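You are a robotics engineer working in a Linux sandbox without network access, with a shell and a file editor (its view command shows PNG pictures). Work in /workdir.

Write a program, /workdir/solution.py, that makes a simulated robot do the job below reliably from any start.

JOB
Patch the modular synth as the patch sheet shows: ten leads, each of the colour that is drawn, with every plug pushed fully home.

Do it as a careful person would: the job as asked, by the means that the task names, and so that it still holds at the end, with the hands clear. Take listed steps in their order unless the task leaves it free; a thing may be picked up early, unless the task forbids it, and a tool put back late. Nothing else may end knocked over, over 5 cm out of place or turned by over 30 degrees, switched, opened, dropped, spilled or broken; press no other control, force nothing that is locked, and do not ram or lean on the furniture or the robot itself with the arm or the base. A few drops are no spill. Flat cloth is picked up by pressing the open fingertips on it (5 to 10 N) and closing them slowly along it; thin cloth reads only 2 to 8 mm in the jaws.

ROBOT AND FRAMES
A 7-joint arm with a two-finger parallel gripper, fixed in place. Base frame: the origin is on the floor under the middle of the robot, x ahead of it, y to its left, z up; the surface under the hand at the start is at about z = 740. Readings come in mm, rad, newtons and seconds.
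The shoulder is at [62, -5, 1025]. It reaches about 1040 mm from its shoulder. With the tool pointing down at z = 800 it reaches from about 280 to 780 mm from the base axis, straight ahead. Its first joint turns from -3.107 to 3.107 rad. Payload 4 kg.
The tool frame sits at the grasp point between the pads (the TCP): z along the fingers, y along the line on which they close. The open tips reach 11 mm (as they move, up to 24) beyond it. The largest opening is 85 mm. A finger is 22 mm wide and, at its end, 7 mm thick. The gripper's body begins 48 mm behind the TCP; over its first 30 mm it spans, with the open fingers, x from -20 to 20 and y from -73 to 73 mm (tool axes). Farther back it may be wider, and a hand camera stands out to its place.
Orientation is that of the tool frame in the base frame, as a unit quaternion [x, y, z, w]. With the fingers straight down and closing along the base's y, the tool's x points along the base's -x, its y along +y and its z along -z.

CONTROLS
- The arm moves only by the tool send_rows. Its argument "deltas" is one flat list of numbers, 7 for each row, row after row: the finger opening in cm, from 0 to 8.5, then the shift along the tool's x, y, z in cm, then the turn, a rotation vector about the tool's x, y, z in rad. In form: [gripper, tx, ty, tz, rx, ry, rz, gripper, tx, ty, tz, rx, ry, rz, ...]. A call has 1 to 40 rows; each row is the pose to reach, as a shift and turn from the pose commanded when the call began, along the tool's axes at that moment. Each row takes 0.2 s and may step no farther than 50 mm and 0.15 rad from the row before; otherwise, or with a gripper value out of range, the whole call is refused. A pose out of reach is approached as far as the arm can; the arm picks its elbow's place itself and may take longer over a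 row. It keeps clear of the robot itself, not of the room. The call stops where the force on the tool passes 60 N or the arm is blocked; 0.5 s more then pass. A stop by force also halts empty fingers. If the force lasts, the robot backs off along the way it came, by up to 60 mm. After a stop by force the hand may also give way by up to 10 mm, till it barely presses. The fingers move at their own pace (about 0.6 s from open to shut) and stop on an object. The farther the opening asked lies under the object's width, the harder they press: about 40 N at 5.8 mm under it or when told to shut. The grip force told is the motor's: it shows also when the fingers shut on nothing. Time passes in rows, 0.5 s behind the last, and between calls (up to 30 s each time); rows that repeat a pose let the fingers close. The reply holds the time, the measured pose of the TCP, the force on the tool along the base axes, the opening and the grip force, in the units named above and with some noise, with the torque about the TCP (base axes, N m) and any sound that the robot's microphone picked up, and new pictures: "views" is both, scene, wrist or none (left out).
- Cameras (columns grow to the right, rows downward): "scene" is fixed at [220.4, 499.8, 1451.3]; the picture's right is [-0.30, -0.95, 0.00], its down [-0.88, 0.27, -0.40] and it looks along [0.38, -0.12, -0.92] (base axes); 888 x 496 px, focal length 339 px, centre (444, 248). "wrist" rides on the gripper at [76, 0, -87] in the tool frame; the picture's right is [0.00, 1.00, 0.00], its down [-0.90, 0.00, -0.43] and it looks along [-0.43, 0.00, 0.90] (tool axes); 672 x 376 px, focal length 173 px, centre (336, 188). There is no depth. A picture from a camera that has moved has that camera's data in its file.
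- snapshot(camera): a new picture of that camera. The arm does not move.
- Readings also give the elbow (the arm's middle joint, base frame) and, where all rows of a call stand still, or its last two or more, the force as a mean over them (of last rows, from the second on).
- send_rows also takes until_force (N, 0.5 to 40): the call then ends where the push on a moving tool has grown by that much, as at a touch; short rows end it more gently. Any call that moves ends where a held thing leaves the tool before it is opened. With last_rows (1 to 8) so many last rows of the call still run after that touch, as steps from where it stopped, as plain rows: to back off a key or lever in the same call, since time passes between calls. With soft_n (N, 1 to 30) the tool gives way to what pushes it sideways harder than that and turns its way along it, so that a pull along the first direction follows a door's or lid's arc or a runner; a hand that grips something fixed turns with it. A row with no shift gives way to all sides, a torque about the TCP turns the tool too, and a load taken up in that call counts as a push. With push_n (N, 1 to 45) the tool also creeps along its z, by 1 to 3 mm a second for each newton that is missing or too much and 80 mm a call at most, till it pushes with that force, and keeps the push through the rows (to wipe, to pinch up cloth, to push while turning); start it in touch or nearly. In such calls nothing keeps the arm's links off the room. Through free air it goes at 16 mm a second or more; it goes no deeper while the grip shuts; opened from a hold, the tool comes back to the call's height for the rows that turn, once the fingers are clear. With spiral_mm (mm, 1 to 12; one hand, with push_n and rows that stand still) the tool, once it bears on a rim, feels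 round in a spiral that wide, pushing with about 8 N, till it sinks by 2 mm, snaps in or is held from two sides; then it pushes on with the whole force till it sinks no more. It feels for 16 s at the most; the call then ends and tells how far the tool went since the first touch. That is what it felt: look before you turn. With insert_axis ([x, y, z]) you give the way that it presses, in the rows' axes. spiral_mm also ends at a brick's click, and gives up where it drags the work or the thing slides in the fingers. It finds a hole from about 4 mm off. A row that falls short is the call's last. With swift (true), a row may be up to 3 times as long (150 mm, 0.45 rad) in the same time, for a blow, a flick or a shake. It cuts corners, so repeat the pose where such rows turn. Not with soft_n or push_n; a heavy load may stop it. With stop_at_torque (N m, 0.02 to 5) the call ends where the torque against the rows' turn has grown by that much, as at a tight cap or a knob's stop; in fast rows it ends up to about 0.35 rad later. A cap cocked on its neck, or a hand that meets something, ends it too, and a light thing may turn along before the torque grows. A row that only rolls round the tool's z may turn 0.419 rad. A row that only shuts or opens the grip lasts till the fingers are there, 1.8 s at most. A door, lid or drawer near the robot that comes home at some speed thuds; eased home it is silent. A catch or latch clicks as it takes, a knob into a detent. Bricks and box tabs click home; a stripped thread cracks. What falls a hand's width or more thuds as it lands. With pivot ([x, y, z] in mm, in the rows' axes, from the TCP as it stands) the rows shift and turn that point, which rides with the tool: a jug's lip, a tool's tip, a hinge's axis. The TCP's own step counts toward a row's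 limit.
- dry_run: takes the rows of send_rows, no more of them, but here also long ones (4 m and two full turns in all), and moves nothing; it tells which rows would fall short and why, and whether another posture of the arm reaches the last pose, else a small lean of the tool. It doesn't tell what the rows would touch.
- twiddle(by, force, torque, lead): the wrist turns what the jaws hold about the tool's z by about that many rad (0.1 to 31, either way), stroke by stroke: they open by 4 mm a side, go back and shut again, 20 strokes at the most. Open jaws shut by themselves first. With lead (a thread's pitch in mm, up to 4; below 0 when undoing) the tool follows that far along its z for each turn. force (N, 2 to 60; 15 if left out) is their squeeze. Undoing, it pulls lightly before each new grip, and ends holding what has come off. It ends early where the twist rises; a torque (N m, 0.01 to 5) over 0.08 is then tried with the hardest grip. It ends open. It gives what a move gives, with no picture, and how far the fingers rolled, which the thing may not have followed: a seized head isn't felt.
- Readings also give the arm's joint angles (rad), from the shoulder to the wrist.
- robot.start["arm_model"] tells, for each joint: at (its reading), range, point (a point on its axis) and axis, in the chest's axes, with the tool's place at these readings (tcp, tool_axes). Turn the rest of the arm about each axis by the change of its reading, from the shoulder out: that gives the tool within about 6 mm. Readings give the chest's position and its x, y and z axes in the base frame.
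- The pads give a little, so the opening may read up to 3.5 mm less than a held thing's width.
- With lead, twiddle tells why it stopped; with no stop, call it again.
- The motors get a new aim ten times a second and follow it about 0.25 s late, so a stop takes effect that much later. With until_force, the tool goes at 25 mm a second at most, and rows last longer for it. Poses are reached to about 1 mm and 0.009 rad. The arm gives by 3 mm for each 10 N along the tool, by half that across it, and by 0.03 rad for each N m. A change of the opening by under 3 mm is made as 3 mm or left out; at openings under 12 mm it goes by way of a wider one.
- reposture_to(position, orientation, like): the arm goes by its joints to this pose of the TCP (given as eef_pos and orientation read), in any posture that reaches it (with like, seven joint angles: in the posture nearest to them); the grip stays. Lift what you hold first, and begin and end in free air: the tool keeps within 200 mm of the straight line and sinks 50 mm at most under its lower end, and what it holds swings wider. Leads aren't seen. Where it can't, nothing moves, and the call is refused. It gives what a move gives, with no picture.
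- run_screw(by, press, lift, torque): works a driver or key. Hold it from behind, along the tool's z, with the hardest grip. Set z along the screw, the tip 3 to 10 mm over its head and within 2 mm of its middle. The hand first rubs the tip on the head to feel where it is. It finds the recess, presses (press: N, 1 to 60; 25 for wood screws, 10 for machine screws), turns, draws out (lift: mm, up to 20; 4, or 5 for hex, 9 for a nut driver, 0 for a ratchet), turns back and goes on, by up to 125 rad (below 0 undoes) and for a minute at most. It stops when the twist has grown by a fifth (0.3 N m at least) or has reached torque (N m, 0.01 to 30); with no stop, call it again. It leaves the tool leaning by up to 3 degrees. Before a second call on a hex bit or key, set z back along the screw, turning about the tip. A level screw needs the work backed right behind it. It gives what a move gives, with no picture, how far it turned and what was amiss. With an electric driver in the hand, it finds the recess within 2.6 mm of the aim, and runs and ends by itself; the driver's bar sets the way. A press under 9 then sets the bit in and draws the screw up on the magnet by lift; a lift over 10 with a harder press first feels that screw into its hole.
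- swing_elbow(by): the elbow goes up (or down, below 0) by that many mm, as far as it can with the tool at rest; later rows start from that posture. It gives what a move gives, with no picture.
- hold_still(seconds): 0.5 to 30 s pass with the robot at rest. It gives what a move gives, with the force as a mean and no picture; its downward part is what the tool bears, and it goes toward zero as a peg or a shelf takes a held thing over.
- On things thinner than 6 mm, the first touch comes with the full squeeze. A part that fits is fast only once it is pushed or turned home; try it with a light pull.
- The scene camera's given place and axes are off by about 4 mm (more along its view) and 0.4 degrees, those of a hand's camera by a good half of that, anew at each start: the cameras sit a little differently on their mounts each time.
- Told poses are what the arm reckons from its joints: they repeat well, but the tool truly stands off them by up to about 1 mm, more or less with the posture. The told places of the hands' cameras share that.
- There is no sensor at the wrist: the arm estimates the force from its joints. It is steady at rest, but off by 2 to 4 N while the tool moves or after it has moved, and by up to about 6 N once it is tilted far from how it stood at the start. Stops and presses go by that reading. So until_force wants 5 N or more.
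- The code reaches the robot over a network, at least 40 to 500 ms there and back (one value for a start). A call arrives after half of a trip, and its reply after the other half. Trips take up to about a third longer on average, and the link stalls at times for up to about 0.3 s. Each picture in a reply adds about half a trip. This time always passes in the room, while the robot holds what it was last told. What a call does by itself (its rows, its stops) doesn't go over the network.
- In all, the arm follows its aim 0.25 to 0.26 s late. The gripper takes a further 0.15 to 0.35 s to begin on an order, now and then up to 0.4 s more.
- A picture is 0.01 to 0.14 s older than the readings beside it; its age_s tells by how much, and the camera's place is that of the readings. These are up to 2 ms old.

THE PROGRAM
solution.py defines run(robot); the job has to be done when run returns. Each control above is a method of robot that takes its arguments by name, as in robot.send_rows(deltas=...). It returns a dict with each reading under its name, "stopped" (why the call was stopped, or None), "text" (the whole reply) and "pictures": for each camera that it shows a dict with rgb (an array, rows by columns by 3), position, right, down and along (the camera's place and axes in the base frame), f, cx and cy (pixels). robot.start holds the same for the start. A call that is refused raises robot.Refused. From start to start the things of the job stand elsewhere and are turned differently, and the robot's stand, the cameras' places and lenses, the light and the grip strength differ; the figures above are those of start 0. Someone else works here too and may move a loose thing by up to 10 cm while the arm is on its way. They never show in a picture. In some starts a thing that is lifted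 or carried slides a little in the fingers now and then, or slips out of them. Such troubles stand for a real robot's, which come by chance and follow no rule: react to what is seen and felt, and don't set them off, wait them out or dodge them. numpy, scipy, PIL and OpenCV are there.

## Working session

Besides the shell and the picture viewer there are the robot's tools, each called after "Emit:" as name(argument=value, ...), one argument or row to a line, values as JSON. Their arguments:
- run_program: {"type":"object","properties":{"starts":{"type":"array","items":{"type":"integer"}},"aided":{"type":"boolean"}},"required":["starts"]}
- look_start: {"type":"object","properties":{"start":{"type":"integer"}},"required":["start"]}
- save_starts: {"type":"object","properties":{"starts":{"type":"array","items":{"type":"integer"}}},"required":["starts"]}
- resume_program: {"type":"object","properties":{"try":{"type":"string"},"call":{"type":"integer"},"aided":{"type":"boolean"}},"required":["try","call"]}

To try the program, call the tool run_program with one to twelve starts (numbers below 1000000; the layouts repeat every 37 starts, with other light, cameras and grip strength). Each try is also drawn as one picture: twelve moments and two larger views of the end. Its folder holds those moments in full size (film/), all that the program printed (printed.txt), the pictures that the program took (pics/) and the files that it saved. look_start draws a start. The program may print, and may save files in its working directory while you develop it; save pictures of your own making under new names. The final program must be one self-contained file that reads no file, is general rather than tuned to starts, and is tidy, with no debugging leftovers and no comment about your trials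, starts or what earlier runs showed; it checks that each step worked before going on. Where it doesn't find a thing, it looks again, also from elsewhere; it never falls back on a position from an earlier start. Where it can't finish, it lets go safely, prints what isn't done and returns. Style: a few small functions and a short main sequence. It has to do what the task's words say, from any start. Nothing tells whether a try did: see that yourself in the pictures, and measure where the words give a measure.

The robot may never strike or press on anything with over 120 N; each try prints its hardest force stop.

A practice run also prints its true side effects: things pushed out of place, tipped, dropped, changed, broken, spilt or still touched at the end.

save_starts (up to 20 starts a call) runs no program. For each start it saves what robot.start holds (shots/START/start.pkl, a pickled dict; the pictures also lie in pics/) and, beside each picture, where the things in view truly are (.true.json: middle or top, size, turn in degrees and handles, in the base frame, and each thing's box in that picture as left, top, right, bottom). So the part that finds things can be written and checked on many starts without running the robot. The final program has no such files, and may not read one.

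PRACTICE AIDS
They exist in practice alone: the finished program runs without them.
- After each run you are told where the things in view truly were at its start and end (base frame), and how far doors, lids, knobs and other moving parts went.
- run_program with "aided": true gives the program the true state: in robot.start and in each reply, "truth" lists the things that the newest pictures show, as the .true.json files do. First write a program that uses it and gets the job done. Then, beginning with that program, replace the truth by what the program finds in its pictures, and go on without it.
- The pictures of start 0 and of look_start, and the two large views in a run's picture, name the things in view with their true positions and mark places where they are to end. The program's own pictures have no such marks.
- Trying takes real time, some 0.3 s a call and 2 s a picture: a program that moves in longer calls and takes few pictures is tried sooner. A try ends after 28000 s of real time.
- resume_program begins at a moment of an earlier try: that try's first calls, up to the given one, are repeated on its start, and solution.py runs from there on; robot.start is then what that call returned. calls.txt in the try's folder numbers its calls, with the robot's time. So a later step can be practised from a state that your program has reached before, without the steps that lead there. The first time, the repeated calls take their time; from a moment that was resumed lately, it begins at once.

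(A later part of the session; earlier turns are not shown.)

```bash
cd /workdir && cat src/70_moves.py src/80_job.py
```

```text
# ---------------------------------------------------------------- handling a plug

def travel(arm, pose, **options):
    """Goes to a pose by a way that is clear; None if there is none."""
    path = first_in_reach(arm, routes(arm, pose))
    return path and (arm.go(*path, **options) or path)


def look_from(arm, poses):
    """The views from those of the poses that the arm can get to."""
    return [view for view in (travel(arm, pose, look=True) for pose in poses) if view]


def straighten(arm):
    """Undoes a swung-out elbow or a wound-up arm, which would cramp the next moves."""
    arm.opening = OPEN
    arm.raise_elbow(60)
    if abs(arm.q[4]) > 2 or abs(arm.q[2]) > 1.2 or arm.q[5] < 0:
        if travel(arm, pose_deg(*arm.shoulder[:2] + (480, 0), 300, 0, 35)):
            log("unwind", arm.q)  #DEV
            arm.unwind()
            log("unwound", arm.q)  #DEV


def locate_synth(arm, views):
    """Sets the work frame, the camera's mount and the table's colour, beginning with views from afar."""
    arm.work = spot_synth(views)
    arm.yaw = arm.q[6]
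    arm.go(pose_deg(-130, 0, 260, 75), opening=OPEN)
    views = look_from(arm, [pose_deg(-80, -60, 160, 80, 5), pose_deg(-40, -120, 160, 40, 30), pose_deg(-10, 0, 150, 0, 30),
                            pose_deg(-90, 0, 170, 0, 10), pose_deg(-40, 120, 160, -40, 30), pose_deg(-80, 60, 160, -80, 5)])
    frames = fit_synth(views, JACKS, arm.work @ align_jacks(views, JACKS), arm.mount, 1.0)
    if not frames:
        raise Trouble("the jacks were not found")
    arm.work, arm.mount = frames
    table = np.mgrid[-200:-40:5, -200:200:5, 0:1].reshape(3, -1).T
    arm.grey = np.median(views[3].settle(arm.work, arm.mount).sample(views[3].rgb, table), 0)


def measure_held(arm, view, colour, plug_middle, plug_axis):
    """The held plug's middle and axis in the tool frame, corrected by where the view shows it."""
    hand, aside = arm.hand, np.array([0, 1, 0])
    axis = unit(plug_axis * (1, 0, 1))

    def moved(x):
        return plug_middle * (1, 0, 1) + x[..., :1] * axis + x[..., 1:2] * aside, unit(axis + x[..., 2:] * aside)

    def score(x):
        middles, axes = moved(x)
        return likeness(view, colour, apply(hand, middles), axes @ hand[:3, :3].T) - 10 * x[:, 2] ** 2 - 0.001 * x[:, 0] ** 2

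    x, fit = climb(score, np.outer(np.arange(-10, 11), (1, 0, 0)), np.array([1.5, 0.8, 0.03]))
    log("held", x, round(fit, 2), arm.width)  #DEV
    return moved(x * (fit > 0.3))


def close_on(arm, colour, plug):
    """Shuts the fingers on a plug and lifts it a little; returns its middle and axis in the tool frame."""
    arm.opening = 0
    arm.rows([arm.pose] * 2)
    if not 2.0 < arm.width < 12.2:
        raise Trouble(f"the fingers closed to {arm.width} mm, not on one plug")
    to_tool = np.linalg.inv(arm.hand)
    view = arm.go(shifted(arm.pose, 14 * UP), hover(arm.pose), look=True)
    return measure_held(arm, view, colour, apply(to_tool, plug[:3]), to_tool[:3, :3] @ heading(*plug[3:5]))


def lower_to(arm, pose):
    """Comes down gently, and tells how far above the pose something under the hand has ended it."""
    arm.rows(between([arm.pose, pose], 2.5), until_force=6)
    log("lowered", bool(arm.reply["stopped"]), (arm.hand - matrix(pose))[:3, 3], arm.force)  #DEV
    return arm.hand[2, 3] - pose[2]


def look_closely(arm, colour, plugs, views, urge):
    """Goes to the handiest of the plugs and finds it again in views from above and both sides."""
    def harmless(pose):
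        return (is_free(arm, pose) and cramp(arm, pose) < cramp(arm, path[-3]) + 3
                and brushing(arm, pose) < brushing(arm, path[-3]) + 4 and arm.reaches([pose]))

    (plug, _), path = plan_grasp(arm, plugs, views, urge)
    arm.shunned.append(plug[:3])
    views = [arm.go(*path[:-2], opening=OPEN, look=True)]
    for side in (1, -1):
        poses = (orbit(path[-3], plug, side * angle) for angle in (0.4, 0.22))
        views += [arm.go(pose, look=True) for pose in itertools.islice(filter(harmless, poses), 1)]
    arm.go(path[-3])
    if not plug[5]:
        return refit_stretch(views, colour, plug), views
    found = find_plugs(views, colour, plug, 30) + [fit_plug(views, colour, plug[:3], views[0].place[:3, 3])]
    found = [other for other in found if other[5] > min(0.42, 0.9 * plug[5])]
    log("close", plug, len(views), *found)  #DEV
    if not found:
        raise Trouble("the plug is not where it was")
    plug = min(found, key=lambda other: np.linalg.norm(other[:3] - plug[:3]))
    if plug[2] < resting_height(plug[4]) + 5:
        plug[4] *= min(abs(plug[4]) / 0.2, 1)
        plug[2] = resting_height(plug[4])
    return plug, views


def pick(arm, colour, plugs, views, urge):
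    """Takes one of the plugs, notes how it is held and returns it; a place where that fails is shunned afterwards."""
    plug, views = look_closely(arm, colour, plugs, views, urge)
    (_, opening), path = plan_grasp(arm, [plug], views, urge)
    log("grasp", np.degrees([wrap(path[-1][3] - plug[3]), path[-1][5] + plug[4]]), round(brushing(arm, path[-3:])), round(10 * crowding(views, path[-1], opening)))  #DEV
    arm.go(*path[:-1], opening=opening)
    if lower_to(arm, path[-1]) > 6:
        raise Trouble("something is under the fingers")
    arm.held = close_on(arm, colour, plug)
    arm.shunned.pop()
    return plug


def put_down(arm, path):
    """Lays the held plug on the table at the end of the path and backs off."""
    arm.go(*path[:-1], step=35)
    lower_to(arm, path[-1])
    arm.go(opening=OPEN)
    arm.go(shifted(arm.pose, 14 * UP), shifted(arm.pose, 28 * UP - 30 * matrix(arm.pose)[:3, 2]))


def tip_offset(arm, grip, jack):
    """Where the held plug's tip is from the jack, along the grip's axes."""
    return grip_axes(grip) @ (apply(arm.hand, grip[1]) - jack_at(jack))


def feel_for_jack(arm, grip, jack):
    """Pokes straight at the panel, in a widening pattern, till the pin goes in. Returns the aim."""
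    pattern = [(1.3 * i, 1.5 * j + 0.75 * (i % 2)) for i in range(-2, 3) for j in range(-6, 7)]
    surface = 0.0
    for aside in sorted(pattern, key=lambda p: np.hypot(p[0] * 1.6, p[1]))[:30]:
        arm.go(shifted(arm.pose, (tip_offset(arm, grip, jack)[2] + 3 - surface) * NORMAL), seat(grip, jack, 3 - surface, aside))
        arm.rows([seat(grip, jack, out - surface, aside) for out in np.arange(1.5, -8.1, -1.2)], until_force=9)
        depth = tip_offset(arm, grip, jack)[2]
        log("poke", np.round(aside, 1), tip_offset(arm, grip, jack), round(arm.force @ NORMAL, 1), arm.reply["stopped"] is not None, arm.width)  #DEV
        if depth > surface + 3.5 and arm.width > 9 or arm.heard("snap"):
            return aside
        if arm.width < 9 or depth > 3:
            raise Trouble("the plug slipped")
        surface = min(surface, depth)
    raise Trouble("the pin did not find the jack")


def push(arm, grip, jack, aside, force):
    """Pushes the plug in, unless it has snapped home already, eases off and opens the fingers a little."""
    if not arm.heard("snap"):
        depths = np.arange(tip_offset(arm, grip, jack)[2] + 1.5, 17 + 0.45 * force, 1.2)
        arm.rows([seat(grip, jack, -depth, aside) for depth in depths], until_force=force)
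    log("push", tip_offset(arm, grip, jack), round(arm.force @ NORMAL, 1), arm.reply.get("heard"), arm.width)  #DEV
    across, up, depth = tip_offset(arm, grip, jack)
    arm.go(seat(grip, jack, -depth, (across, up)))
    arm.opening = 17
    arm.go()


def push_home(arm, grip, jack, aside):
    """Pushes the plug till it snaps home, with a fresh grip whenever it sticks."""
    for force in (18, 22, 28, 32, 32):
        push(arm, grip, jack, aside, force)
        if arm.heard("snap"):
            return
        grip, aside = (grip[0], grip[1] * (1, 0, 1)), (0, 0)
        arm.go(seat(grip, jack, -9))
        arm.opening = 0
        arm.rows([arm.pose] * 2)
        if arm.width < 9:
            break
    raise Trouble("the plug did not snap in")


def draw_off(arm):
    """Takes the open fingers off a plug in its jack, and up over the cords."""
    clear = shifted(arm.pose, -35 * matrix(arm.pose)[:3, 2])
    arm.go(clear, pose_deg(clear[0] - 15, clear[1], HIGH - 10, 0, 20), opening=17)


# ---------------------------------------------------------------- the job

PATCH = [("yellow", 2, 0), ("white", 3, 1), ("blue", 4, 2), ("blue", 5, 9), ("yellow", 6, 3),
         ("white", 7, 5), ("red", 8, 4), ("green", 9, 6), ("red", 10, 8), ("green", 11, 7)]


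class Job:
    """What is known of the patch and its leads: the jacks filled, and the latest views of the table."""

    def __init__(self, arm, patch):
        self.arm, self.patch, self.lanes = arm, patch, list(LANES)
        self.colours = {jack: colour for colour, lower, upper in patch for jack in ((LOWER, lower), (UPPER, upper))}
        self.mates = {jack: mate for _, lower, upper in patch for jack, mate in itertools.permutations([(LOWER, lower), (UPPER, upper)])}
        self.filled, self.views, self.cords, self.tether = set(), [], {}, None

    def look_round(self):
        arm = self.arm
        for _ in range(3):
            straighten(arm)
            self.views = look_from(arm, [pose_deg(x, y, HIGH, 0, 8) for x, y in LOOKOUTS[::1 if arm.pose[1] > -90 else -1]])
            if self.views:
                return
            arm.go(shifted(arm.pose, 50 * UP))
        raise Trouble("the table cannot be surveyed")

    def follow_synth(self):
        """Moves the work frame along if the synth has been shifted."""
        arm, empty = self.arm, sorted(set(JACKS) - self.filled)
        frames = fit_synth(self.views, empty, arm.work, arm.mount, 0.01)
        rough = None if frames else spot_synth(self.views)
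        if rough is not None:
            log("RELOCATE")  #DEV
            rough = rough @ align_jacks([view.settle(rough, arm.mount) for view in self.views], empty)
            frames = fit_synth(self.views, empty, rough, arm.mount, 0.01)
        ends = np.outer((-1, 1), 165 * ACROSS)
        if frames and np.abs(apply(frames[0], ends) - apply(arm.work, ends)).max() > 1.5:
            log("SHIFTED", (apply(frames[0], ends) - apply(arm.work, ends)).ravel())  #DEV
            arm.work = frames[0]
        self.views = [view.settle(arm.work, arm.mount) for view in self.views]

    def survey(self):
        """Looks along the whole table, checks that the plugs are still in their jacks and maps the cords in the air."""
        arm = self.arm
        self.look_round()
        self.follow_synth()
        if arm.heard("pop"):
            empty = [jack for view in self.views for jack, _ in jack_marks(view, self.filled, 1.5)]
            log("EMPTY", empty)  #DEV
            self.filled.discard(max(empty, key=empty.count, default=None))
        arm.sounds.clear()
        self.cords = {jack: trace_cord(self.views, self.colours[jack], jack, LEAD_LENGTH // (1 + (self.mates[jack] in self.filled)))
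                      for jack in self.filled}
        arm.cords = obstacles([point for cord in self.cords.values() for point in cord])
        arm.plugs = obstacles([jack_at(jack, out) for jack in self.filled for out in (8, 22)])
        keep(self)  #DEV

    def loose(self, colour):
        """The best candidates for the plugs of a colour that are in no jack."""
        plugs = [plug for plug in find_plugs(self.views, colour) if plug[1] < 380 and -300 < plug[0] < 170]
        log("loose", colour, *[p[[0, 1, 2, 3, 5]].round(2) for p in plugs])  #DEV
        count = sum(self.colours[jack] == colour for jack in self.colours if jack not in self.filled)
        return [plug for plug in plugs[:count] if plug[5] > 0.55 * plugs[0][5]]

    def other_end(self, mate):
        """Where the lead from a filled jack can be taken: its loose plug, or else the last part of its cord."""
        own = self.cords[mate]
        self.arm.cords = obstacles([point for cord in self.cords.values() for point in (cord[:-22] if cord is own else cord)])
        plugs = [plug for plug in self.loose(self.colours[mate]) if np.linalg.norm(plug[:3] - jack_at(mate, 30)) < LEAD_LENGTH + 15]
        log("end", own[-1])  #DEV
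        return sorted(plugs, key=lambda plug: np.linalg.norm(plug[:3] - own[-1]))[:1] + stretches(own)

    def park(self, colour, plugs):
        """Carries a lead to a free lane on the right."""
        arm = self.arm
        pick(arm, colour, plugs, self.views, 0)
        for lane in self.lanes:
            path = plan_ferry(arm, arm.held, lane)
            if path:
                log("lane", lane)  #DEV
                self.lanes.remove(lane)
                return put_down(arm, path)
        raise Trouble("no way to a lane")

    def plug_in(self, jack, urge):
        """Puts a plug into the jack, or lays it down so that it can be taken as the jack needs it."""
        arm, colour, mate = self.arm, self.colours[jack], self.mates[jack]
        plug = pick(arm, colour, self.other_end(mate) if mate in self.filled else self.loose(colour), self.views, urge)
        self.tether = np.r_[jack_at(mate, 30), 250 if plug[5] else 180] if mate in self.filled else None
        middle, axis = arm.held
        if axis[0] < 0 or axis[2] < np.sin(deg(LEAST_SLANT)) or arm.width < 10 or middle[2] > 30:
            log("regrasp", middle, arm.width)  #DEV
            return put_down(arm, plan_laying(arm, self.views, self.tether))
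        grip, path = plan_carry(arm, arm.held, jack, self.tether)
        arm.go(*path, step=30)
        push_home(arm, grip, jack, feel_for_jack(arm, grip, jack))
        self.filled.add(jack)
        draw_off(arm)

    def let_go(self):
        """Gets the hand empty and clear after a step that went wrong."""
        arm = self.arm
        with contextlib.suppress(Trouble):
            if arm.held and arm.pose[2] > 50 and synth_gap(apply(arm.hand, (0, 0, 20))) < 40:
                arm.go(shifted(arm.pose, 30 * NORMAL))
            if arm.held and arm.width > 2:
                put_down(arm, plan_laying(arm, self.views, self.tether))
        with contextlib.suppress(Trouble):
            arm.go(opening=OPEN)
            arm.go(hover(arm.pose) if arm.pose[2] < 60 else arm.pose)

    def attempt(self, step, *arguments):
        """Tries a step, and then looks at what has come of it."""
        log("STEP", *((self.colours[arguments[0]], arguments[0]) if step == self.plug_in else (arguments[0], (2, len(self.lanes)))), self.arm.q); checkpoint(self)  #DEV
        try:
            step(*arguments)
        except Trouble as trouble:
            log("TROUBLE", trouble)  #DEV
            self.let_go()
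        self.survey()

    def clear_the_way(self):
        """Parks the leads that would come to lie under finished ones: the last needed first, so that it lies lowest."""
        for colour, _, _ in self.patch[::-1] * 2:
            first = min(lower for other, lower, _ in self.patch if other == colour)
            limit = jack_at((LOWER, first))[1] + (20 if first == self.patch[0][1] else -70)
            plugs = self.loose(colour) if self.lanes and not self.filled else []
            if any(plug[1] > limit for plug in plugs):
                self.arm.shunned += [plug[:3] for plug in plugs if plug[1] < LANES[-1]] * 2
                self.attempt(self.park, colour, [plug for plug in plugs if plug[1] > limit])

    def missing(self):
        """The jacks still to fill, lead by lead from the left; an upper jack waits for the lead in the jack below it."""
        turns = {jack: (max(jack[1], self.mates[jack][1] if jack[0] == UPPER else 0), jack[0], jack[1]) for jack in self.colours}
        return sorted(set(turns) - self.filled, key=turns.get)

    def fill_jacks(self):
        urges = {jack: list(URGES) for jack in self.colours}
        while self.missing():
            jack = self.missing()[0]
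            if not urges[jack]:
                raise Trouble("too many tries at one jack")
            self.attempt(self.plug_in, jack, urges[jack].pop(0))


def run(robot):
    arm = Arm(robot)
    job = Job(arm, PATCH)
    try:
        if not resumed(job):  #DEV
            locate_synth(arm, [View(picture) for picture in robot.start["pictures"].values()]); job.survey()  #DEV
        job.clear_the_way()
        job.fill_jacks()
        log("DONE")  #DEV
    except (Trouble, robot.Refused) as trouble:
        log("TROUBLE", "final", trouble)  #DEV
        job.let_go()
        print(f"Not done ({trouble}); jacks (row, column) still empty: {job.missing()}")
```

```bash
cd /workdir && cat src/60_plan.py
```

```text
# ---------------------------------------------------------------- planning

def room_gap(points):
    """How far points are from the table, the synth with its knobs, the sheet and the walls."""
    x, y, z = np.moveaxis(points, -1, 0)
    up, out = (points - JACK_Z * UP) @ SLOPE, (points - JACK_Z * UP) @ NORMAL
    knobs = np.linalg.norm(np.maximum([out - 16, np.abs(up - 76) - 9, np.abs(y) - 175], 0), axis=0)
    sheet = np.max([0.87 * (65 - x) + 0.5 * z, 110 - x, np.abs(y) - 250, z - 360], 0)
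    return np.min([z, synth_gap(points), knobs, sheet, 375 - y, 320 - x], 0)


def cramp(arm, poses):
    """How near the poses bring the arm to folding up, to its full stretch or to a straight wrist, where it swings about."""
    frames = matrix(np.atleast_2d(poses))
    span = frames[:, :3, 3] - WRIST * frames[:, :3, 2] - arm.shoulder
    reach, left = np.linalg.norm(span, axis=1, keepdims=True), unit(np.cross(UP, span))
    along = (UPPER_ARM ** 2 - FOREARM ** 2 + reach ** 2) / (2 * reach)
    forearm = unit(span - along * unit(span) - np.sqrt(np.maximum(UPPER_ARM ** 2 - along ** 2, 0)) * np.cross(unit(span), left))
    back, aside = ((frames[:, :3, 2] * way).sum(1) for way in (np.cross(left, forearm), left))
    return max(370 - reach.min(), 0) ** 2 / 550 + max(reach.max() - 715, 0) / 2 + max(0.5 - np.hypot(np.maximum(back, 0), aside).min(), 0) ** 2 / 0.005


def is_free(arm, poses):
    """Whether at all these poses the hand is clear of the room and the plugs in jacks, and the arm not too cramped."""
    balls, radii = carried(poses, HAND_BALLS[:, :3]), HAND_BALLS[:, 3]
    return (np.all(room_gap(balls) > radii) and cramp(arm, poses) < 9
            and np.all(arm.plugs.query(balls, distance_upper_bound=70)[0] > radii + PLUG_RADIUS))


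def brushing(arm, poses):
    """How deep the hand would reach into cords in the air; the fingers, which can hook them, count most."""
    gaps = arm.cords.query(carried(poses, HAND_BALLS[:, :3]), distance_upper_bound=70)[0] - HAND_BALLS[:, 3]
    return (np.maximum(10 - gaps, 0) * np.where(HAND_BALLS[:, 2] > -40, 1, 0.12)).sum()


def strains(arm, paths):
    """For each path, how awkward the postures along it would be; infinite where the arm fails or meets the room."""
    paths = [[arm.pose, *between([arm.pose, *path], 45.0, 0.16)] for path in paths]
    q, to_work, total = np.tile(arm.q, (len(paths), 1)), np.linalg.inv(arm.work), 0
    for step in range(max(map(len, paths))):
        q, joints, miss = arm.joints.towards(q, arm.work @ matrix(np.array([path[min(step, len(path) - 1)] for path in paths])))
        shoulder, elbow, wrist = apply(to_work, joints[:, [1, 3, 5]]).transpose(1, 0, 2)
        strain = 3 * np.maximum(elbow_aside(shoulder, elbow, wrist) - 70, 0) + 400 * np.maximum(np.abs(q[:, [4, 6]]) - (1.7, 2.8), 0).sum(1)
        clear = room_gap(np.linspace(elbow, wrist, 4)).min(0) > 60
        total = total + np.where((miss < 10) & (clear | (step < 2)), strain, np.inf) / 30
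    return total + strain


def rank(arm, paths, tether=None):
    """(cost, path) for the few best of the paths that are clear, by length, cords brushed and postures.

    A tether is (x, y, z, length): where the held lead's other end is fixed, and how far the hand may go from there.
    """
    priced, here = {}, arm.pose
    for path in paths:
        poses = np.array([here, *between([here, *path], 20.0, 0.2)])
        slack = tether is None or np.linalg.norm(poses[:, :3] - tether[:3], axis=1).max() < max(tether[3] + 10, np.linalg.norm(here[:3] - tether[:3]) + 5)
        if slack and is_free(arm, poses[min(2, len(poses) - 1):]):
            length = np.linalg.norm(np.diff(poses, axis=0) * (1, 1, 1, 100, 100, 100), axis=1).sum()
            priced[round(length + 8 * brushing(arm, poses) + 300 * cramp(arm, poses))] = path
    costs = [cost for cost in sorted(priced) if cost < min(priced) + 500][:40]
    totals = costs + strains(arm, [priced[cost] for cost in costs]) if costs else []
    return [(totals[k], priced[costs[k]]) for k in np.argsort(totals)[:3] if totals[k] < np.inf]


def routes(arm, *ends, heights=(70, 130, 170, HIGH, 260), fronts=(np.inf, -175), tether=None):
    """The best ways out to one of the fronts (x), up, across and down to the ends."""
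    def gate(pose, top, style, front):
        turn = np.r_[pose[3], pose[4:] * style] if style is not None else np.r_[arm.bearing(pose), 0, abs(pose[5])]
        x = min(pose[0], front)
        return [np.r_[x, pose[1:3], turn]] * int(x < pose[0]) + [np.r_[x, pose[1], max(top, pose[2] - 40), turn]]

    choices = itertools.product(heights, (1, 0.5, 0, None), fronts, fronts)
    ways = [gate(arm.pose, top, style, out) + gate(ends[0], top, style, back)[::-1] for top, style, out, back in choices]
    ways += [[]] * (np.inf in fronts)
    return rank(arm, [way + list(ends) for way in ways], tether) if is_free(arm, ends) else []


def first_in_reach(arm, ranked):
    return next((path for _, path in ranked if arm.reaches(path)), None)


def best_option(arm, options, **limits):
    """Of options (cost, thing, ends), the thing and the way to its ends that are cheapest together, or None."""
    best, bounds = (np.inf, None), [cost + cramp(arm, ends) + 1 for cost, _, ends in options]
    for k in np.argsort(bounds)[:40]:
        cost, thing, ends = options[k]
        if bounds[k] < best[0]:
            ranked = [(total, path) for total, path in routes(arm, *ends, **limits)[:2] if cost + total / 300 < best[0]]
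            path = first_in_reach(arm, ranked)
            best = (cost + ranked[0][0] / 300, (thing, path)) if path else best
    return best[1]


def turned_round(plug):
    return np.r_[plug[:3], plug[3] + np.pi, -plug[4], plug[5:]]


def clutter(views, points):
    """How surely leads lie at each of the points, from 0 to 1; far more on the synth."""
    seen = [np.where(view.past_fingers(view.pixels(points)), np.max([view.sample(paint(view, colour), points) for colour in LEAD_TINTS], 0), 1)
            for view in views]
    return np.clip(np.min(seen, 0) * 2.5 - 0.5, 0, 1) + 9 * (synth_gap(points) < 1)


def grasp_pose(plug, yaw, tilt, back=0.0):
    """The hand pose that takes a plug by the back half of its body, or so much farther back, as deep as the table allows."""
    pose = np.array([0, 0, 0, yaw, 0, tilt])
    turn, lean = matrix(pose)[:3, :3], np.clip((tilt + plug[4]) / deg(35), 0, 1)
    depth = 18 + abs(back) / 8 if plug[5] else 12
    pose = shifted(pose, plug[:3] - (6.5 * lean + back) * heading(*plug[3:5]) - turn @ (-5 * lean, 0, depth))
    return shifted(pose, max(0.5 - apply(matrix(pose), FINGERTIPS)[:, 2].min(), 0) * UP)


def hover(grasp):
    """The pose from which a grasp is looked at and entered."""
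    return shifted(grasp, 14 * UP - 55 * matrix(grasp)[:3, 2])


def orbit(pose, plug, angle):
    """The pose swung round the level line through a plug."""
    turn = Rotation.from_rotvec(angle * heading(pose[3])).as_matrix()
    return pose_of(rigid(turn, plug[:3] - turn @ plug[:3]) @ matrix(pose), pose[3])


def crowding(views, grasp, opening):
    """How much of other things lies where the fingers would come down or close."""
    grid = np.mgrid[-12:11:3, 8.5:opening / 2 + 7.6:1.5, 0:1].reshape(3, -1).T
    x, y, z = apply(matrix(grasp), (-4, 0, 20))
    return clutter(views, apply(upright(x, y, max(z, 6), grasp[3]), np.vstack([grid, grid * (1, -1, 1)]))).sum() / 12


def grasps(arm, plug, views, urge):
    """(cost, (plug, opening), way in) for the grasps on a plug or a stretch of cord that are clear.

    The urge is how much is given for a grasp that will do for a jack: slanted and on the plug's body.
    """
    bearing, askew = arm.bearing(plug), [(skew, 27 * bool(plug[5])) for skew in range(-40, 41, 20)]
    holds = askew + [(skew, 0) for skew in range(-30, 31, 10) if plug[5]]
    for backwards, slant, (skew, tail) in itertools.product((False, True), SLANTS, holds):
        taken, thin = turned_round(plug) if backwards else plug, tail or not plug[5]
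        yaw = bearing + wrap(taken[3] + deg(skew) - bearing)
        grasp = grasp_pose(taken, yaw, deg(slant) - taken[4] * (not backwards), -tail if backwards else tail)
        way_in = [hover(grasp), shifted(grasp, 14 * UP), grasp]
        if abs(yaw - bearing) < deg(150) and is_free(arm, way_in):
            fits = urge and slant >= LEAST_SLANT and not (backwards or thin)
            cost = (48 - slant) / 12 if fits else urge + abs(slant - 12) / 24 + backwards + tail / 9 + 6 * (not plug[5])
            crowd, opening = min((4 * crowding(views, grasp, opening) + 0.6 * (opening != OPEN), opening)
                                 for opening in (NARROW, OPEN, WIDE) if opening > (10 if thin else 15) + 0.4 * abs(skew))
            cost += (skew / (20 if thin else 10)) ** 2 + crowd + brushing(arm, between([way_in[0], *way_in], 20.0)) / 4
            yield cost + 3 * sum(np.linalg.norm(place - plug[:3]) < 20 for place in arm.shunned), (plug, opening), way_in


def plan_grasp(arm, plugs, views, urge):
    """The best grasp within reach on one of the plugs: (plug, opening), and the way down.

    Plugs on the left come first, and those that point away from the robot, whose leads will trail in front.
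    """
    if not plugs:
        raise Trouble("no plug is seen")
    merits = np.array([plug[1] / 25 + 2 * np.cos(plug[3]) for plug in plugs])
    real = np.array([plug[5] > 0 for plug in plugs])
    handicaps = real * (merits.max(where=real, initial=-99) - merits)
    plan = best_option(arm, [(cost + handicap, *rest) for plug, handicap in zip(plugs, handicaps) for cost, *rest in grasps(arm, plug, views, urge)])
    if not plan:
        raise Trouble("no way to take the lead")
    return plan


def lined_up(held, twist=0.0):
    """The hand's rotation that points the held plug into the panel, twisted about it, and its tip in the tool frame."""
    middle, axis = held
    turn = matrix(np.array([0, 0, 0, 0, 0, np.arctan2(axis[2], axis[0]) - np.pi / 4]))[:3, :3]
    return Rotation.from_rotvec(twist * NORMAL).as_matrix() @ turn, middle + TIP * axis


def grip_axes(grip):
    """For a lined-up plug: the way that the fingers close, the way up the panel across that, and the way in."""
    sideways = grip[0][:, 1]
    return np.array([sideways, np.cross(NORMAL, sideways), -NORMAL])


def seat(grip, jack, out, aside=(0.0, 0.0)):
    """The hand pose that holds a lined-up plug over a jack, its tip this far out."""
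    turn, tip = grip
    return pose_of(rigid(turn, jack_at(jack) + (*aside, -out) @ grip_axes(grip) - turn @ tip))


def lay_pose(arm, held, spot, raised=0.0):
    """The hand pose that lays the held plug at the spot (x, y, z, yaw, pitch), flat or with its tip raised by an angle."""
    middle, axis = held
    yaw = arm.bearing(spot) + wrap(spot[3] + np.pi * (axis[0] < 0) - arm.bearing(spot))
    pose = np.array([0, 0, 0, yaw, 0, np.arctan(axis[2] / axis[0]) + raised])
    pose = shifted(pose, spot[:3] + 20 * raised * UP - apply(matrix(pose), middle))
    return shifted(pose, max(0.5 - apply(matrix(pose), FINGERTIPS)[:, 2].min(), 0) * UP)


def retaking(arm, spot, turns):
    """How awkward it would be to take a plug for a jack at this spot, after one of these turns; infinite if it cannot be done."""
    poses = [pose for turn in turns for grasp in [grasp_pose(np.r_[spot, 1], spot[3] + turn, deg(48))] for pose in (grasp, hover(grasp))]
    return 1.5 * cramp(arm, poses) + brushing(arm, poses) / 8 if is_free(arm, poses) else np.inf


def plan_laying(arm, views, tether):
    """The way to a free spot at which the held plug can be laid down and then taken at a slant, even if its cord turns it back."""
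    here, (ahead, left, _), options = apply(arm.hand, arm.held[0]), arm.hand[:3, :3] @ arm.held[1], []
    footprint = np.mgrid[-24:25:4, -16:17:4, 0:1].reshape(3, -1).T
    for x, y, yaw in itertools.product(range(-190, -60, 20), here[1] + np.arange(-200, 141, 20), deg(np.arange(-120, 106, 15))):
        spot = np.array([x, y, PLUG_RADIUS, yaw, 0])
        laid = lay_pose(arm, arm.held, spot)
        ends = [shifted(laid, 14 * UP), laid, hover(laid)]
        cost = np.linalg.norm(spot[:2] - here[:2]) / 80 + abs(laid[3] - arm.pose[3])
        if tether is not None:
            away = spot[:3] - tether[:3]
            slack = tether[3] - np.linalg.norm(away)
            cost += abs(wrap(yaw - np.arctan2(away[1], away[0]))) + (slack / 30 if slack > 0 else 99)
        if cost < 12 and abs(laid[3] - arm.bearing(spot)) < deg(135) and is_free(arm, ends):
            cost += retaking(arm, spot, (0, np.clip(0.35 * wrap(np.arctan2(left, ahead) - yaw), -0.5, 0.5))) + brushing(arm, ends) / 4
            options.append((cost + 8 * clutter(views, apply(upright(x, y, 3, yaw), footprint)).mean(), spot, ends))
    plan = best_option(arm, options, heights=(50, 90, 130, 180), tether=tether)
    if not plan:
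        raise Trouble("no place to lay the plug down")
    return plan[1][:-1]


def plan_ferry(arm, held, lane):
    """The way that lifts a lead clear of the table and lays it out along a lane, or None."""
    def aloft(x, y, reach):
        place = np.array([x, y, 365.0])
        tilt = np.arcsin(np.clip((np.linalg.norm((place - arm.shoulder)[:2]) - reach) / WRIST, 0, 0.8))
        return np.r_[place, arm.bearing(place), 0, tilt]

    backwards = held[1][0] < 0
    for far, raised, turn in itertools.product((80, 50, 20, -10), (0, 0.3, 0.6), (0.8, 0.6, -0.8)):
        spot = np.array([far - 260 * backwards, lane, PLUG_RADIUS, np.pi * backwards, 0])
        spot[3] += arm.bearing(spot) + turn
        laid, paths = lay_pose(arm, held, spot, raised), []
        if backwards or retaking(arm, spot, (-0.15, 0.15)) < 6:
            for reach in (370, 440, 510):
                across = [aloft(-165, y, reach) for y in np.linspace(arm.pose[1], lane, 4)]
                way = across[:4 - backwards] + [aloft(far, lane, reach)] * int(backwards) + [shifted(laid, 20 * UP), laid, hover(laid)]
                paths += [way, [np.r_[arm.pose[:2], 280, arm.pose[3:]], *way]]
        path = first_in_reach(arm, rank(arm, paths))
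        if path:
            return path[:-1]


def plan_carry(arm, held, jack, tether):
    """How to line the plug up, and the way to just over a jack: low to the lower row, from above to the upper row.

    A lead whose other end is loose goes well in front of the synth, so that this end comes to lie in the open.
    """
    options = []
    for twist in (0, 15, -15, 30, -30, 45, -45, 60):
        grip = lined_up(held, deg(twist))
        over = seat(grip, jack, 45 if jack[0] == LOWER else 25)
        for k, lead_in in enumerate([(-50, -35, 10), (-25, -10, 5)] if jack[0] == LOWER else [(-10, 0, 55), (-20, 0, 25), (-30, 0, 10)]):
            ends = [shifted(over, lead_in), over, seat(grip, jack, 6), seat(grip, jack, -12)]
            options += [(abs(twist) / 10 + k, grip, ends)] * bool(is_free(arm, ends))
    trailing = tether is None and arm.pose[1] < jack_at(jack)[1] - 150
    for fronts in [(-175,), (-145,)] * int(trailing) + [(np.inf, -175)]:
        plan = best_option(arm, options, heights=(80, 110, 150, 185), fronts=fronts, tether=tether)
        if plan:
            return plan[0], plan[1][:-1]
    raise Trouble("no way to the jack")
```

```bash
cd /workdir && cat src/40_synth.py src/50_plugs.py src/55_cords.py; cat build.py r.sh fn.sh show.py rp.py dev_head.py t18.py
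```

```text
# ---------------------------------------------------------------- finding the synth

def tones(rgb):
    """Brightness and two colour differences, as logarithms."""
    r, g, b = np.moveaxis(np.log(np.asarray(rgb, np.float32) + 12), -1, 0)
    return np.stack([0.12 * (r + g + b), r - g, b - g], -1)


def panel_pattern():
    """Points on the synth's front and the tones that they show, without their mean."""
    spots = [(60 * m - 150 + a, up, MODULE_TINTS[m]) for m in range(6) for a in (-20, 0, 20) for up in (-12, 24, 50)]
    spots += [(a, up, (45, 48, 42)) for a in range(-150, 151, 30) for up in (-30, 113)]
    spots += [(a, up, (115, 75, 45)) for a in (-186, 186) for up in (0, 40, 80)]
    across, up, colours = zip(*spots)
    pattern = tones(colours) - tones(colours).mean(0)
    return on_panel(across, up), pattern / np.linalg.norm(pattern)


def spot_synth(views):
    """The work frame, to a few mm, at which the panel's pattern best fits the views, or None."""
    points, pattern = panel_pattern()
    images = [cv2.GaussianBlur(tones(view.settle(np.eye(4), np.eye(4)).rgb), (0, 0), 1.2) for view in views]

    def best_at(places, yaw):
        spread, score = apply(upright(0, 0, TABLE_Z, yaw), points) + np.pad(places, ((0, 0), (0, 1)))[:, None], 0
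        for view, image in zip(views, images):
            seen = view.sample(image, spread)
            seen -= seen.mean(1, keepdims=True)
            score = score + np.maximum((seen * pattern).sum((1, 2)) / (np.linalg.norm(seen, axis=(1, 2)) + 0.2), 0) ** 2
        return score.max(), *places[score.argmax()], yaw

    grid = np.mgrid[-200:900:16, -800:900:16].reshape(2, -1).T
    grid = grid[np.hypot(*grid.T) < 900]
    rough = sorted(best_at(grid[grid @ [np.cos(yaw), np.sin(yaw)] > 350], yaw) for yaw in deg(np.arange(-90, 91, 5)))
    near = np.mgrid[-14:15:2, -14:15:2].reshape(2, -1).T
    score, x, y, yaw = max(best_at(near + (x, y), yaw + turn) for _, x, y, yaw in rough[-4:] for turn in deg(np.arange(-4, 5)))
    return upright(x, y, TABLE_Z, yaw) if score > 0.4 else None


def align_jacks(views, jacks):
    """The small shift and turn of the work frame that lays the jack rows on dark spots."""
    shifts = np.mgrid[-28:28.1:1.5, -16:16.1:1.5, 0:1].reshape(3, -1).T
    greys = [np.log(view.rgb.astype(np.float32).mean(2) + 12) for view in views]
    spots = [np.clip(cv2.GaussianBlur(grey, (0, 0), 5) - cv2.GaussianBlur(grey, (0, 0), 1.5), 0, 0.5) for grey in greys]
    tried = []
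    for yaw in deg(np.arange(-5, 5.1, 0.5)):
        points = apply(upright(0, 0, 0, yaw), [jack_at(jack) for jack in jacks]) + shifts[:, None]
        score = sum(np.sqrt(view.sample(image, points)).sum(1) for view, image in zip(views, spots))
        tried.append((score.max(), *shifts[score.argmax()], yaw))
    return upright(*max(tried)[1:])


def jack_marks(view, jacks, reach):
    """(jack, pixel) for the empty jacks that the view shows within reach of where they should be."""
    grid = np.arange(-reach - 7, reach + 7.01, 0.25)
    across, up = np.meshgrid(grid, grid)
    radius = np.hypot(*np.mgrid[-6:6.01:0.25, -6:6.01:0.25])
    hole, rim = ((radius < 2.2) / np.sum(radius < 2.2), (radius > 5) * (radius < 6) / np.sum((radius > 5) * (radius < 6)))
    grey, marks = view.rgb.astype(np.float32).mean(2), []
    for jack in jacks:
        patch = view.sample(grey, jack_at(jack) + across[..., None] * ACROSS + up[..., None] * SLOPE)
        contrast = cv2.filter2D(patch, -1, rim - hole) * (np.hypot(across, up) <= reach)
        i, j = np.unravel_index(contrast.argmax(), patch.shape)
        spot = patch[i - 24:i + 25, j - 24:j + 25]
        if contrast[i, j] <= 0 or spot.shape != radius.shape:
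            continue
        around, darkest = spot[rim > 0], spot[hole > 0].min()
        if around.min() < 0.78 * around.mean() or darkest > 0.8 * around.mean() or around.mean() < 0.6 * np.percentile(grey, 90):
            continue
        weight = np.maximum(darkest + 0.4 * (around.mean() - darkest) - spot, 0) * (radius < 4)
        a, b = ((weight * g[i - 24:i + 25, j - 24:j + 25]).sum() / weight.sum() for g in (across, up))
        marks.append((jack, view.pixels(jack_at(jack) + a * ACROSS + b * SLOPE)))
    return marks


def fit_synth(views, jacks, start, mount, slack):
    """The work frame and the hand camera's mount that fit the empty jacks seen, or None."""
    def frames(x):
        return start @ upright(*x[:4]), mount @ rigid(Rotation.from_rotvec(x[7:]).as_matrix(), x[4:7])

    def misses(x):
        off = [view.settle(*frames(x)).pixels(points) - pixels for view, points, pixels in seen]
        return np.r_[np.concatenate(off).ravel(), np.r_[x[2] / 0.7, x[4:7] / 2, x[7:] / 0.004] / slack]

    x = np.zeros(10)
    for reach in (6.0, 3.0, 1.5):
        found = [(view, jack_marks(view.settle(*frames(x)), jacks, reach)) for view in views]
        seen = [(view, np.array([jack_at(j) for j, _ in marks]), np.array([p for _, p in marks])) for view, marks in found if marks]
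        if sum(len(points) for _, points, _ in seen) < 6:
            return None
        fit = least_squares(misses, x, loss="soft_l1", f_scale=0.3)
        x = fit.x
    log("fit", x.round(3)[:4 if slack < 1 else 10] * ([1, 1, 1, 165] if slack < 1 else 1), len(fit.fun) // 2 - 3, np.median(np.abs(fit.fun[:-7])).round(2))  #DEV
    return frames(x) if np.median(np.abs(fit.fun[:-7])) < 0.5 else None


# ---------------------------------------------------------------- finding plugs

def paint(view, colour):
    """How much each pixel looks like the colour of a lead, from 0 to about 1."""
    if colour not in view.paints:
        rgb = cv2.GaussianBlur(view.rgb.astype(np.float32), (0, 0), 0.6) / view.grey.astype(np.float32)
        level = rgb.mean(2)
        chroma = (rgb - level[..., None]) / (level[..., None] + 0.15)
        strength = np.linalg.norm(chroma, axis=2)
        if colour == "white":
            ground = cv2.medianBlur(np.clip(level * 90, 1, 255).astype(np.uint8), 35) / np.float32(90)
            amount = np.clip((level / np.maximum(ground, 0.6) - 1.02) / 0.22, 0, 1) * np.clip(2.5 - strength / 0.08, 0, 1)
        else:
            hue = np.array(LEAD_TINTS[colour], np.float32) - np.mean(LEAD_TINTS[colour])
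            hue = hue / (np.mean(LEAD_TINTS[colour]) + 0.15)
            along = chroma @ unit(hue)
            aside = np.sqrt(np.maximum(strength ** 2 - along ** 2, 0))
            glare = 1 + np.clip((np.median(view.rgb, 2) - 235) / 20, 0, 1)
            amount = np.clip((along - 4 * np.maximum(aside - 0.04 - 0.16 * along, 0)) * glare / np.linalg.norm(hue), 0, 1.1)
        view.paints[colour] = amount.astype(np.float32)
    return view.paints[colour]


def outline():
    """Points just in and just outside a plug's outline, as factors of five vectors, and their weights."""
    edges = [(u, r, 0, 0, 1) for u, r in PROFILE] + [(HALF_BODY, r, np.sqrt(30 - r * r), 1, 0) for r in (2.8, 3.4, 4.0)]
    points = np.array([(1, u, side * (r + out * gap * across), bulge, out * gap * ahead, -out)
                       for u, r, bulge, ahead, across in edges
                       for side in (-1, 1) for gap in (0.8, 1.9, 3.0) for out in (-1, 1) if r - gap * across > 0], np.float32)
    return points[:, :5].T.copy(), 2 * points[:, 5] / len(points)


def likeness(view, colour, middles, axes, shape=outline()):
    """How well plugs with these middles and axes fit the view: about 0.7 at best."""
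    middles, axes = (middles - view.place[:3, 3]) @ view.place[:3, :3], axes @ view.place[:3, :3]
    sight = unit(middles)
    facing = (axes * sight).sum(1, keepdims=True)
    ahead = unit(axes - facing * sight)
    vectors = np.stack([middles, axes, np.cross(ahead, sight), np.abs(facing) * ahead, ahead]).T.astype(np.float32)
    x, y, z = vectors @ shape[0]
    scale = np.float32(view.f) / np.maximum(z, 1)
    seen = cv2.remap(paint(view, colour), x * scale + np.float32(view.centre[0]), y * scale + np.float32(view.centre[1]), cv2.INTER_LINEAR)
    return seen @ shape[1]


def heading(yaw, pitch=0.0):
    return np.stack([np.cos(yaw) * np.cos(pitch), np.sin(yaw) * np.cos(pitch), -np.sin(pitch) + 0 * yaw], -1)


def resting_height(pitch):
    dip = np.sin(pitch)
    return np.maximum(PLUG_RADIUS * np.cos(pitch) + HALF_BODY * np.abs(dip), 1.7 + TIP * dip)


def climb(score, crowd, spread, rounds=14):
    """The best of a crowd of guesses after some rounds of ever smaller changes, and its score."""
    rng = np.random.default_rng(0)
    for k in range(rounds):
        best = crowd[np.argsort(-score(crowd))[:max(4, 24 - 3 * k)]]
        children = best[rng.integers(len(best), size=200)] + rng.normal(size=(200, len(spread))) * spread * 0.8 ** k
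        crowd = np.vstack([best, best.mean(0), children])
    scores = score(crowd)
    return crowd[scores.argmax()], scores.max()


def fit_plug(views, colour, seed, eye):
    """The plug near the sight line from eye to seed: (x, y, z, yaw, pitch, how well it fits)."""
    def score(plugs):
        lift = plugs[:, 2] - resting_height(plugs[:, 4])
        fits = np.sort([likeness(view, colour, plugs[:, :3], heading(*plugs[:, 3:].T)) for view in views], 0)
        fit = np.average(fits, 0, [0.25 if len(views) > 2 else 1] + [1] * (len(views) - 1))
        return fit - 0.002 * np.sqrt(np.abs(lift) + 1) - 0.02 * np.maximum(-1 - lift, 0) - 0.04 * plugs[:, 4] ** 2

    rng, n = np.random.default_rng(1), 900
    rise = 45 * rng.random(n) ** 4 * (len(views) > 1)
    places = seed + np.outer(rise, (eye - seed) / (eye - seed)[2]) + rng.normal(size=(n, 3)) * (2.5, 2.5, 0)
    crowd = np.column_stack([places, rng.uniform(-np.pi, np.pi, n), rng.normal(size=n) * rise / 60])
    found = climb(score, crowd, np.array([2, 2, 1.5, 0.15, 0.12]), 8)[0]
    flipped = np.r_[found[:3] - 4 * heading(*found[3:]), found[3] + np.pi, -found[4]]
    return max((np.hstack(climb(score, plug[None], np.array([2, 2, 1.5, 0.1, 0.12]))) for plug in (found, flipped)), key=lambda plug: plug[5])


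def on_synth(points, margin=0.0):
    return (np.abs(points[..., 1]) < 192 + margin) & (points[..., 0] > -21 - margin)


def blobs(view, colour):
    """Places just over the table at which the view shows something shaped like a plug."""
    grid = np.moveaxis(np.mgrid[-330:200:2, -660:440:2, 6:7][..., 0], 0, -1).astype(float)
    image = view.sample(paint(view, colour), grid)
    blob = cv2.GaussianBlur(image, (0, 0), 2) - cv2.GaussianBlur(image, (0, 0), 8)
    peaks = (blob == cv2.dilate(blob, np.ones((7, 7)))) & (blob > 0.17) & ~on_synth(grid)
    nudges = np.mgrid[-2:3:2, -2:3:2, 0:1, 0:2 * np.pi:np.pi / 12].reshape(4, -1).T
    return [place for place in grid[peaks] if view.shows(place)
            and likeness(view, colour, place + nudges[:, :3], heading(nudges[:, 3])).max() > 0.33]


def find_plugs(views, colour, near=None, within=np.inf):
    """The loose plugs of one colour that the views agree on, best fit first."""
    found = []
    for view in views:
        for seed in blobs(view, colour):
            known = any(np.linalg.norm(view.pixels(plug[:3]) - view.pixels(seed)) < 6 for plug in found)
            if known or near is not None and np.linalg.norm(seed - near[:3]) > within:
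                continue
            witnesses = sorted((other for other in views if other.shows(seed)), key=lambda other: np.linalg.norm(other.place[:3, 3] - seed))
            plug = fit_plug(witnesses[:4], colour, seed, view.place[:3, 3])
            if plug[5] > 0.3 and not on_synth(plug[:3]):
                found.append(plug)
    plugs = []
    for plug in sorted(found, key=lambda plug: -plug[5]):
        if all(np.linalg.norm(plug[:3] - other[:3]) > 10 for other in plugs):
            plugs.append(plug)
    return plugs


def strands(view, colour):
    """The thin lines of a colour in the view, and where the fingers do not hide them."""
    if (colour, "thin") not in view.paints:
        thin = cv2.GaussianBlur(cv2.morphologyEx(paint(view, colour), cv2.MORPH_TOPHAT, np.ones((19, 19))), (0, 0), 1.0)
        free = view.past_fingers(np.dstack(np.indices(thin.shape)[::-1]))
        view.paints[colour, "thin"] = np.dstack([np.sqrt(np.clip(thin, 0, 0.7)), free]).astype(np.float32)
    return view.paints[colour, "thin"]


def trace_cord(views, colour, jack, length):
    """Points along the cord that leaves a filled jack: the smooth line that the views best agree on."""
    rng = np.random.default_rng(0)
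    paths, scores = jack_at(jack, (24, 30))[None], np.zeros(1)
    for _ in range(length // 6):
        parents = rng.integers(len(paths), size=3000)
        before = unit(paths[parents, -1] - paths[parents, -2])
        after = unit(before + 0.22 * rng.normal(size=before.shape))
        points = paths[parents, -1] + 6 * after
        seen, free = np.moveaxis([view.sample(strands(view, colour), points) for view in views], -1, 0)
        weights = free / [np.linalg.norm(points - view.place[:3, 3], axis=1) for view in views]
        agreement = ((weights * seen).sum(0) / (weights.sum(0) + 0.002)) ** 2
        gains = scores[parents] + agreement - 0.5 * (1 - (before * after).sum(1)) - (points[:, 2] < 0)
        order = np.argsort(-gains)
        distinct = np.unique(np.round(points[order] / 1.5) @ (1, 1e3, 1e6), return_index=True)[1]
        best = order[np.sort(distinct)[:200]]
        paths, scores = np.concatenate([paths[parents[best]], points[best, None]], 1), gains[best]
    return paths[0]


def stretches(cord):
    """Fairly level places on the last part of a cord, in the form of plugs that fit by zero."""
    ways = unit(cord[2:] - cord[:-2])
    places = np.column_stack([cord[1:-1], np.arctan2(ways[:, 1], ways[:, 0]), -np.arcsin(ways[:, 2]), np.zeros(len(ways))])
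    return [place for place in places[-20:-7:2] if abs(place[4]) < deg(50)]


def refit_stretch(views, colour, stretch):
    """A stretch of cord, corrected by closer views."""
    def score(places):
        points = places[:, None, :3] + heading(*places[:, 3:].T)[:, None] * np.arange(-12, 13, 4)[:, None]
        seen = np.mean([view.sample(strands(view, colour), points)[..., 0] for view in views], (0, 2))
        return seen - 0.0005 * ((places - stretch[:5]) ** 2).sum(1)

    place, fit = climb(score, stretch[None, :5], np.array([4, 4, 4, 0.15, 0.15]))
    log("stretch", stretch, place, round(fit, 2))  #DEV
    if fit < 0.3:
        raise Trouble("the cord is not where it was")
    return np.r_[place, 0]
import os,sys,glob,re
def source(dev=True,main=None):
    fs=sorted(glob.glob('/workdir/src/*.py'))
    s=''.join(open(f).read() for f in fs)
    if not dev:
        return ''.join(l for l in s.splitlines(True) if '#DEV' not in l)
    s+='\n'+(open(main).read() if main else '')
    return s
if __name__=='__main__':
    if sys.argv[1]=='final': s=source(False)
    else: s=f'_RESUME={os.environ.get("RESUME")!r}\n'+open('dev_head.py').read()+source(True,sys.argv[2] if len(sys.argv)>2 else None)+'\n_run=run\ndef run(robot):\n    import traceback\n    try: _run(Rec(robot))\n    except Exception: log(traceback.format_exc()); print("CRASH")\n'
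    compile(s,'s','exec'); open('solution.py','w').write(s)
python3 /workdir/rep.py $1 -v | tr '\n' ' ' | sed "s/ \?\(0[0-9][0-9]_\)/\n\n\1/g; s/ p([^)]*)/ p/g; s/   */ /g; s/ g0,48,0,[0-4]\([. ]\)/ \1/g; s/ \. p / /g"; echo
f () 
{ 
    awk -v a=$2 -v b=$3 '{n=substr($1,2)+0; if(n>=a&&n<=b)print}' runs/$1/dbg.txt | cut -c1-${4:-230}
}
from lib import *
# show.py run cols scale items(12w,13s,...) ; item may be run/12w
L={}; ims=[]
for it in sys.argv[4:]:
    r=sys.argv[1]
    if '/' in it: r,it=it.split('/')
    if r not in L: L[r]=load(r)
    it,*crop=it.split(':')
    pics=dec(L[r][int(it[:-1])][2]).get('pictures') or {}
    k='wrist' if it[-1]=='w' else 'scene'
    if k not in pics: continue
    im=pics[k]['rgb'][...,::-1].copy()
    if crop:
        c=list(map(int,crop[0].split(','))); im=cv2.resize(im[c[1]:c[3],c[0]:c[2]],None,fx=672/(c[2]-c[0]),fy=672/(c[2]-c[0]),interpolation=cv2.INTER_CUBIC)
    cv2.putText(im,r[4:]+' '+it,(5,18),0,.6,(255,0,255),2); ims.append(im)
mont(ims,int(sys.argv[2]),'v/a.png',float(sys.argv[3]))
from cordlib import *
import re,lib
class Fake:
    class Refused(Exception): pass
    def __init__(s,st): s.start=st
    def dry_run(s,deltas): return {}
def at(run,state):
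    """arm and job at a STEP; dry runs always pass"""
    L=load(run); st=pickle.load(open(f'runs/{run}/state_{state}.pkl','rb')); arm=Arm(Fake({**st[0],**L[0][2]}))
    arm.__dict__.update(st[1]); k=max(i for i in range(state+1) if L[i][0]!='dry_run'); arm.read(L[k][2])
    job=Job(arm,PATCH); job.__dict__.update(st[2]); job.filled=set(job.filled)
    cs=[i for i in range(state+1) if L[i][2].get('pictures')][-6:]
    job.views=[v for v in views_of(run,cs,f'runs/{run}/state_{state}.pkl') if v.place[2,3]>270]
    m=re.search(rf'\[{state} .*STEP (\w+) \((\d), (\d+)\)',open(f'runs/{run}/dbg.txt').read())
    return arm,job,m[1],(int(m[2]),int(m[3]))
def replay(run,state):
    """the same, on a robot that repeats the recorded replies"""
    arm,job,c,j=at(run,state); L=load(run)
    class R(Fake):
        n=state
        def __getattr__(s,name):
            def call(**kw):
                R.n+=1
                while L[R.n][0]=='dry_run': R.n+=1
                assert L[R.n][0]==name,(R.n,name,L[R.n][0]); return dec(L[R.n][2])
            return call
    arm.robot=R(None); return arm,job,c,j
def why(arm,poses):
    balls, radii = carried(poses, HAND_BALLS[:, :3]), HAND_BALLS[:, 3]
    g=room_gap(balls)-radii; p=arm.plugs.query(balls, distance_upper_bound=70)[0]-radii-PLUG_RADIUS
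    return f'room {g.min():.1f} {HAND_BALLS[g.min(0).argmin()]} plugs {p.min():.1f} {HAND_BALLS[p.min(0).argmin()]} cramp {cramp(arm,poses):.1f} brush {brushing(arm,poses):.0f}'
def pretend(arm,plug,path):
    """moves the model arm along the path and lets it hold the plug"""
    q=arm.q[None]
    for p in between([arm.pose,*path,path[-3]]): q=arm.joints.towards(q,arm.work@matrix(p[None]))[0]
    to=np.linalg.inv(matrix(path[-1])); ax=unit((to[:3,:3]@heading(*plug[3:5]))*(1,0,1)); arm.held=(apply(to,plug[:3])*(1,0,1),ax)
    arm.q=q[0]; arm.aim=arm.told=arm.work@matrix(path[-3]); arm.yaw=path[-3][3]
def D(p): return np.r_[p[:3],np.degrees(p[3:])].round()
def think(run,state,urge):
    arm,job,col,jack=at(run,state); mate=job.mates[jack]; t=time.time()
    c=job.other_end(mate) if mate in job.filled else job.loose(col)
    try:
        (plug,op),path=plan_grasp(arm,c,job.views,urge)
        print(run,state,col,jack,'urge',urge,'plug',plug,op,'grasp',D(path[-1]),why(arm,path[-3:]),round(time.time()-t))
        pretend(arm,plug,path); tether=np.r_[jack_at(mate,30),250 if plug[5] else 180] if mate in job.filled else None; t=time.time()
        if arm.held[1][0]>0 and arm.held[1][2]>0.55 and plug[5] and arm.held[0][2]<30:
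            grip,path=plan_carry(arm,arm.held,jack,tether); print('   carry',D(path[-1]),len(path),why(arm,between([arm.pose,*path])),round(time.time()-t))
        else: print('   lay',D(plan_laying(arm,job.views,tether)[-1]),round(time.time()-t))
    except Trouble as e: print(run,state,'TROUBLE',e)
import pickle as _pk, time as _time, os as _os
import numpy as _np, cv2 as _cv
_np.set_printoptions(suppress=True, linewidth=200, precision=2)
_f = open('dbg.txt', 'w'); _n = [0, 0.]; _t0 = _time.time()
def log(*a):
    _f.write(f'[{_n[0]} {_n[1]:.0f}s {_time.time()-_t0:.0f}r] ' + ' '.join(str(x) for x in a) + '\n'); _f.flush()
_RES = _pk.load(open(_RESUME, 'rb')) if _RESUME else None
def _plain(o): return {k: v for k, v in o.__dict__.items() if k not in ('robot', 'joints', 'arm', 'reply', 'views')}
def checkpoint(job):
    _pk.dump(({k: v for k, v in job.arm.robot.start.items() if k in ('arm_model', 'chest position')}, _plain(job.arm), _plain(job)), open(f'state_{_n[0]}.pkl', 'wb'))
def keep(job):
    _pk.dump((job.cords, job.arm.work, job.arm.mount, job.arm.grey), open(f'cords_{_n[0]}.pkl', 'wb'))
def resumed(job):
    if _RES:
        job.arm.__dict__.update(_RES[1]); job.__dict__.update(_RES[2]); job.survey()
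    return bool(_RES)
class Rec:
    def __init__(s, robot):
        s.r = robot; s.Refused = robot.Refused; s.start = {**(_RES[0] if _RES else {}), **robot.start}; s.f = open('rec.pkl', 'wb'); s.put('start', {}, robot.start)
    def put(s, name, kw, o):
        o = dict(o)
        if o.get('pictures'):
            o['pictures'] = {k: {**p, 'rgb': _cv.imencode('.png', p['rgb'])[1]} for k, p in o['pictures'].items()}
        _pk.dump((name, kw, o), s.f); s.f.flush(); _n[1] = o.get('clock', _n[1])
    def __getattr__(s, name):
        def call(**kw):
            o = getattr(s.r, name)(**kw); _n[0] += 1; s.put(name, kw, o); return o
        return call
from t15 import *
def trace(run,state,calls,jack):
    L=load(run); st=pickle.load(open(f'runs/{run}/state_{state}.pkl','rb'))[1]; W=st['work']; B=np.array([ACROSS,SLOPE,-NORMAL])
    for i in calls:
        n,kw,o=L[i]
        if n!='send_rows': print(i,n); continue
        T=np.linalg.inv(W)@rigid(Rotation.from_quat(o['orientation']).as_matrix(),o['eef_pos'])
        print(i,len(kw['deltas'])//7,kw.get('until_force'),'tcp',B@(T[:3,3]-jack_at(jack)),'ang',np.degrees(pose_of(T)[3:]),'F',B@W[:3,:3].T@o['ft_force'],'M',B@W[:3,:3].T@o['torque'],o['grip_width'],o.get('heard'),(o['stopped'] or '')[:90])
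if __name__=='__main__':
    trace('016_start8',354,range(376,386),(1,1)); print()
    trace('016_start8',319,range(333,341),(0,3)); print()
    trace('016_start1',210,range(231,239),(0,2))
```

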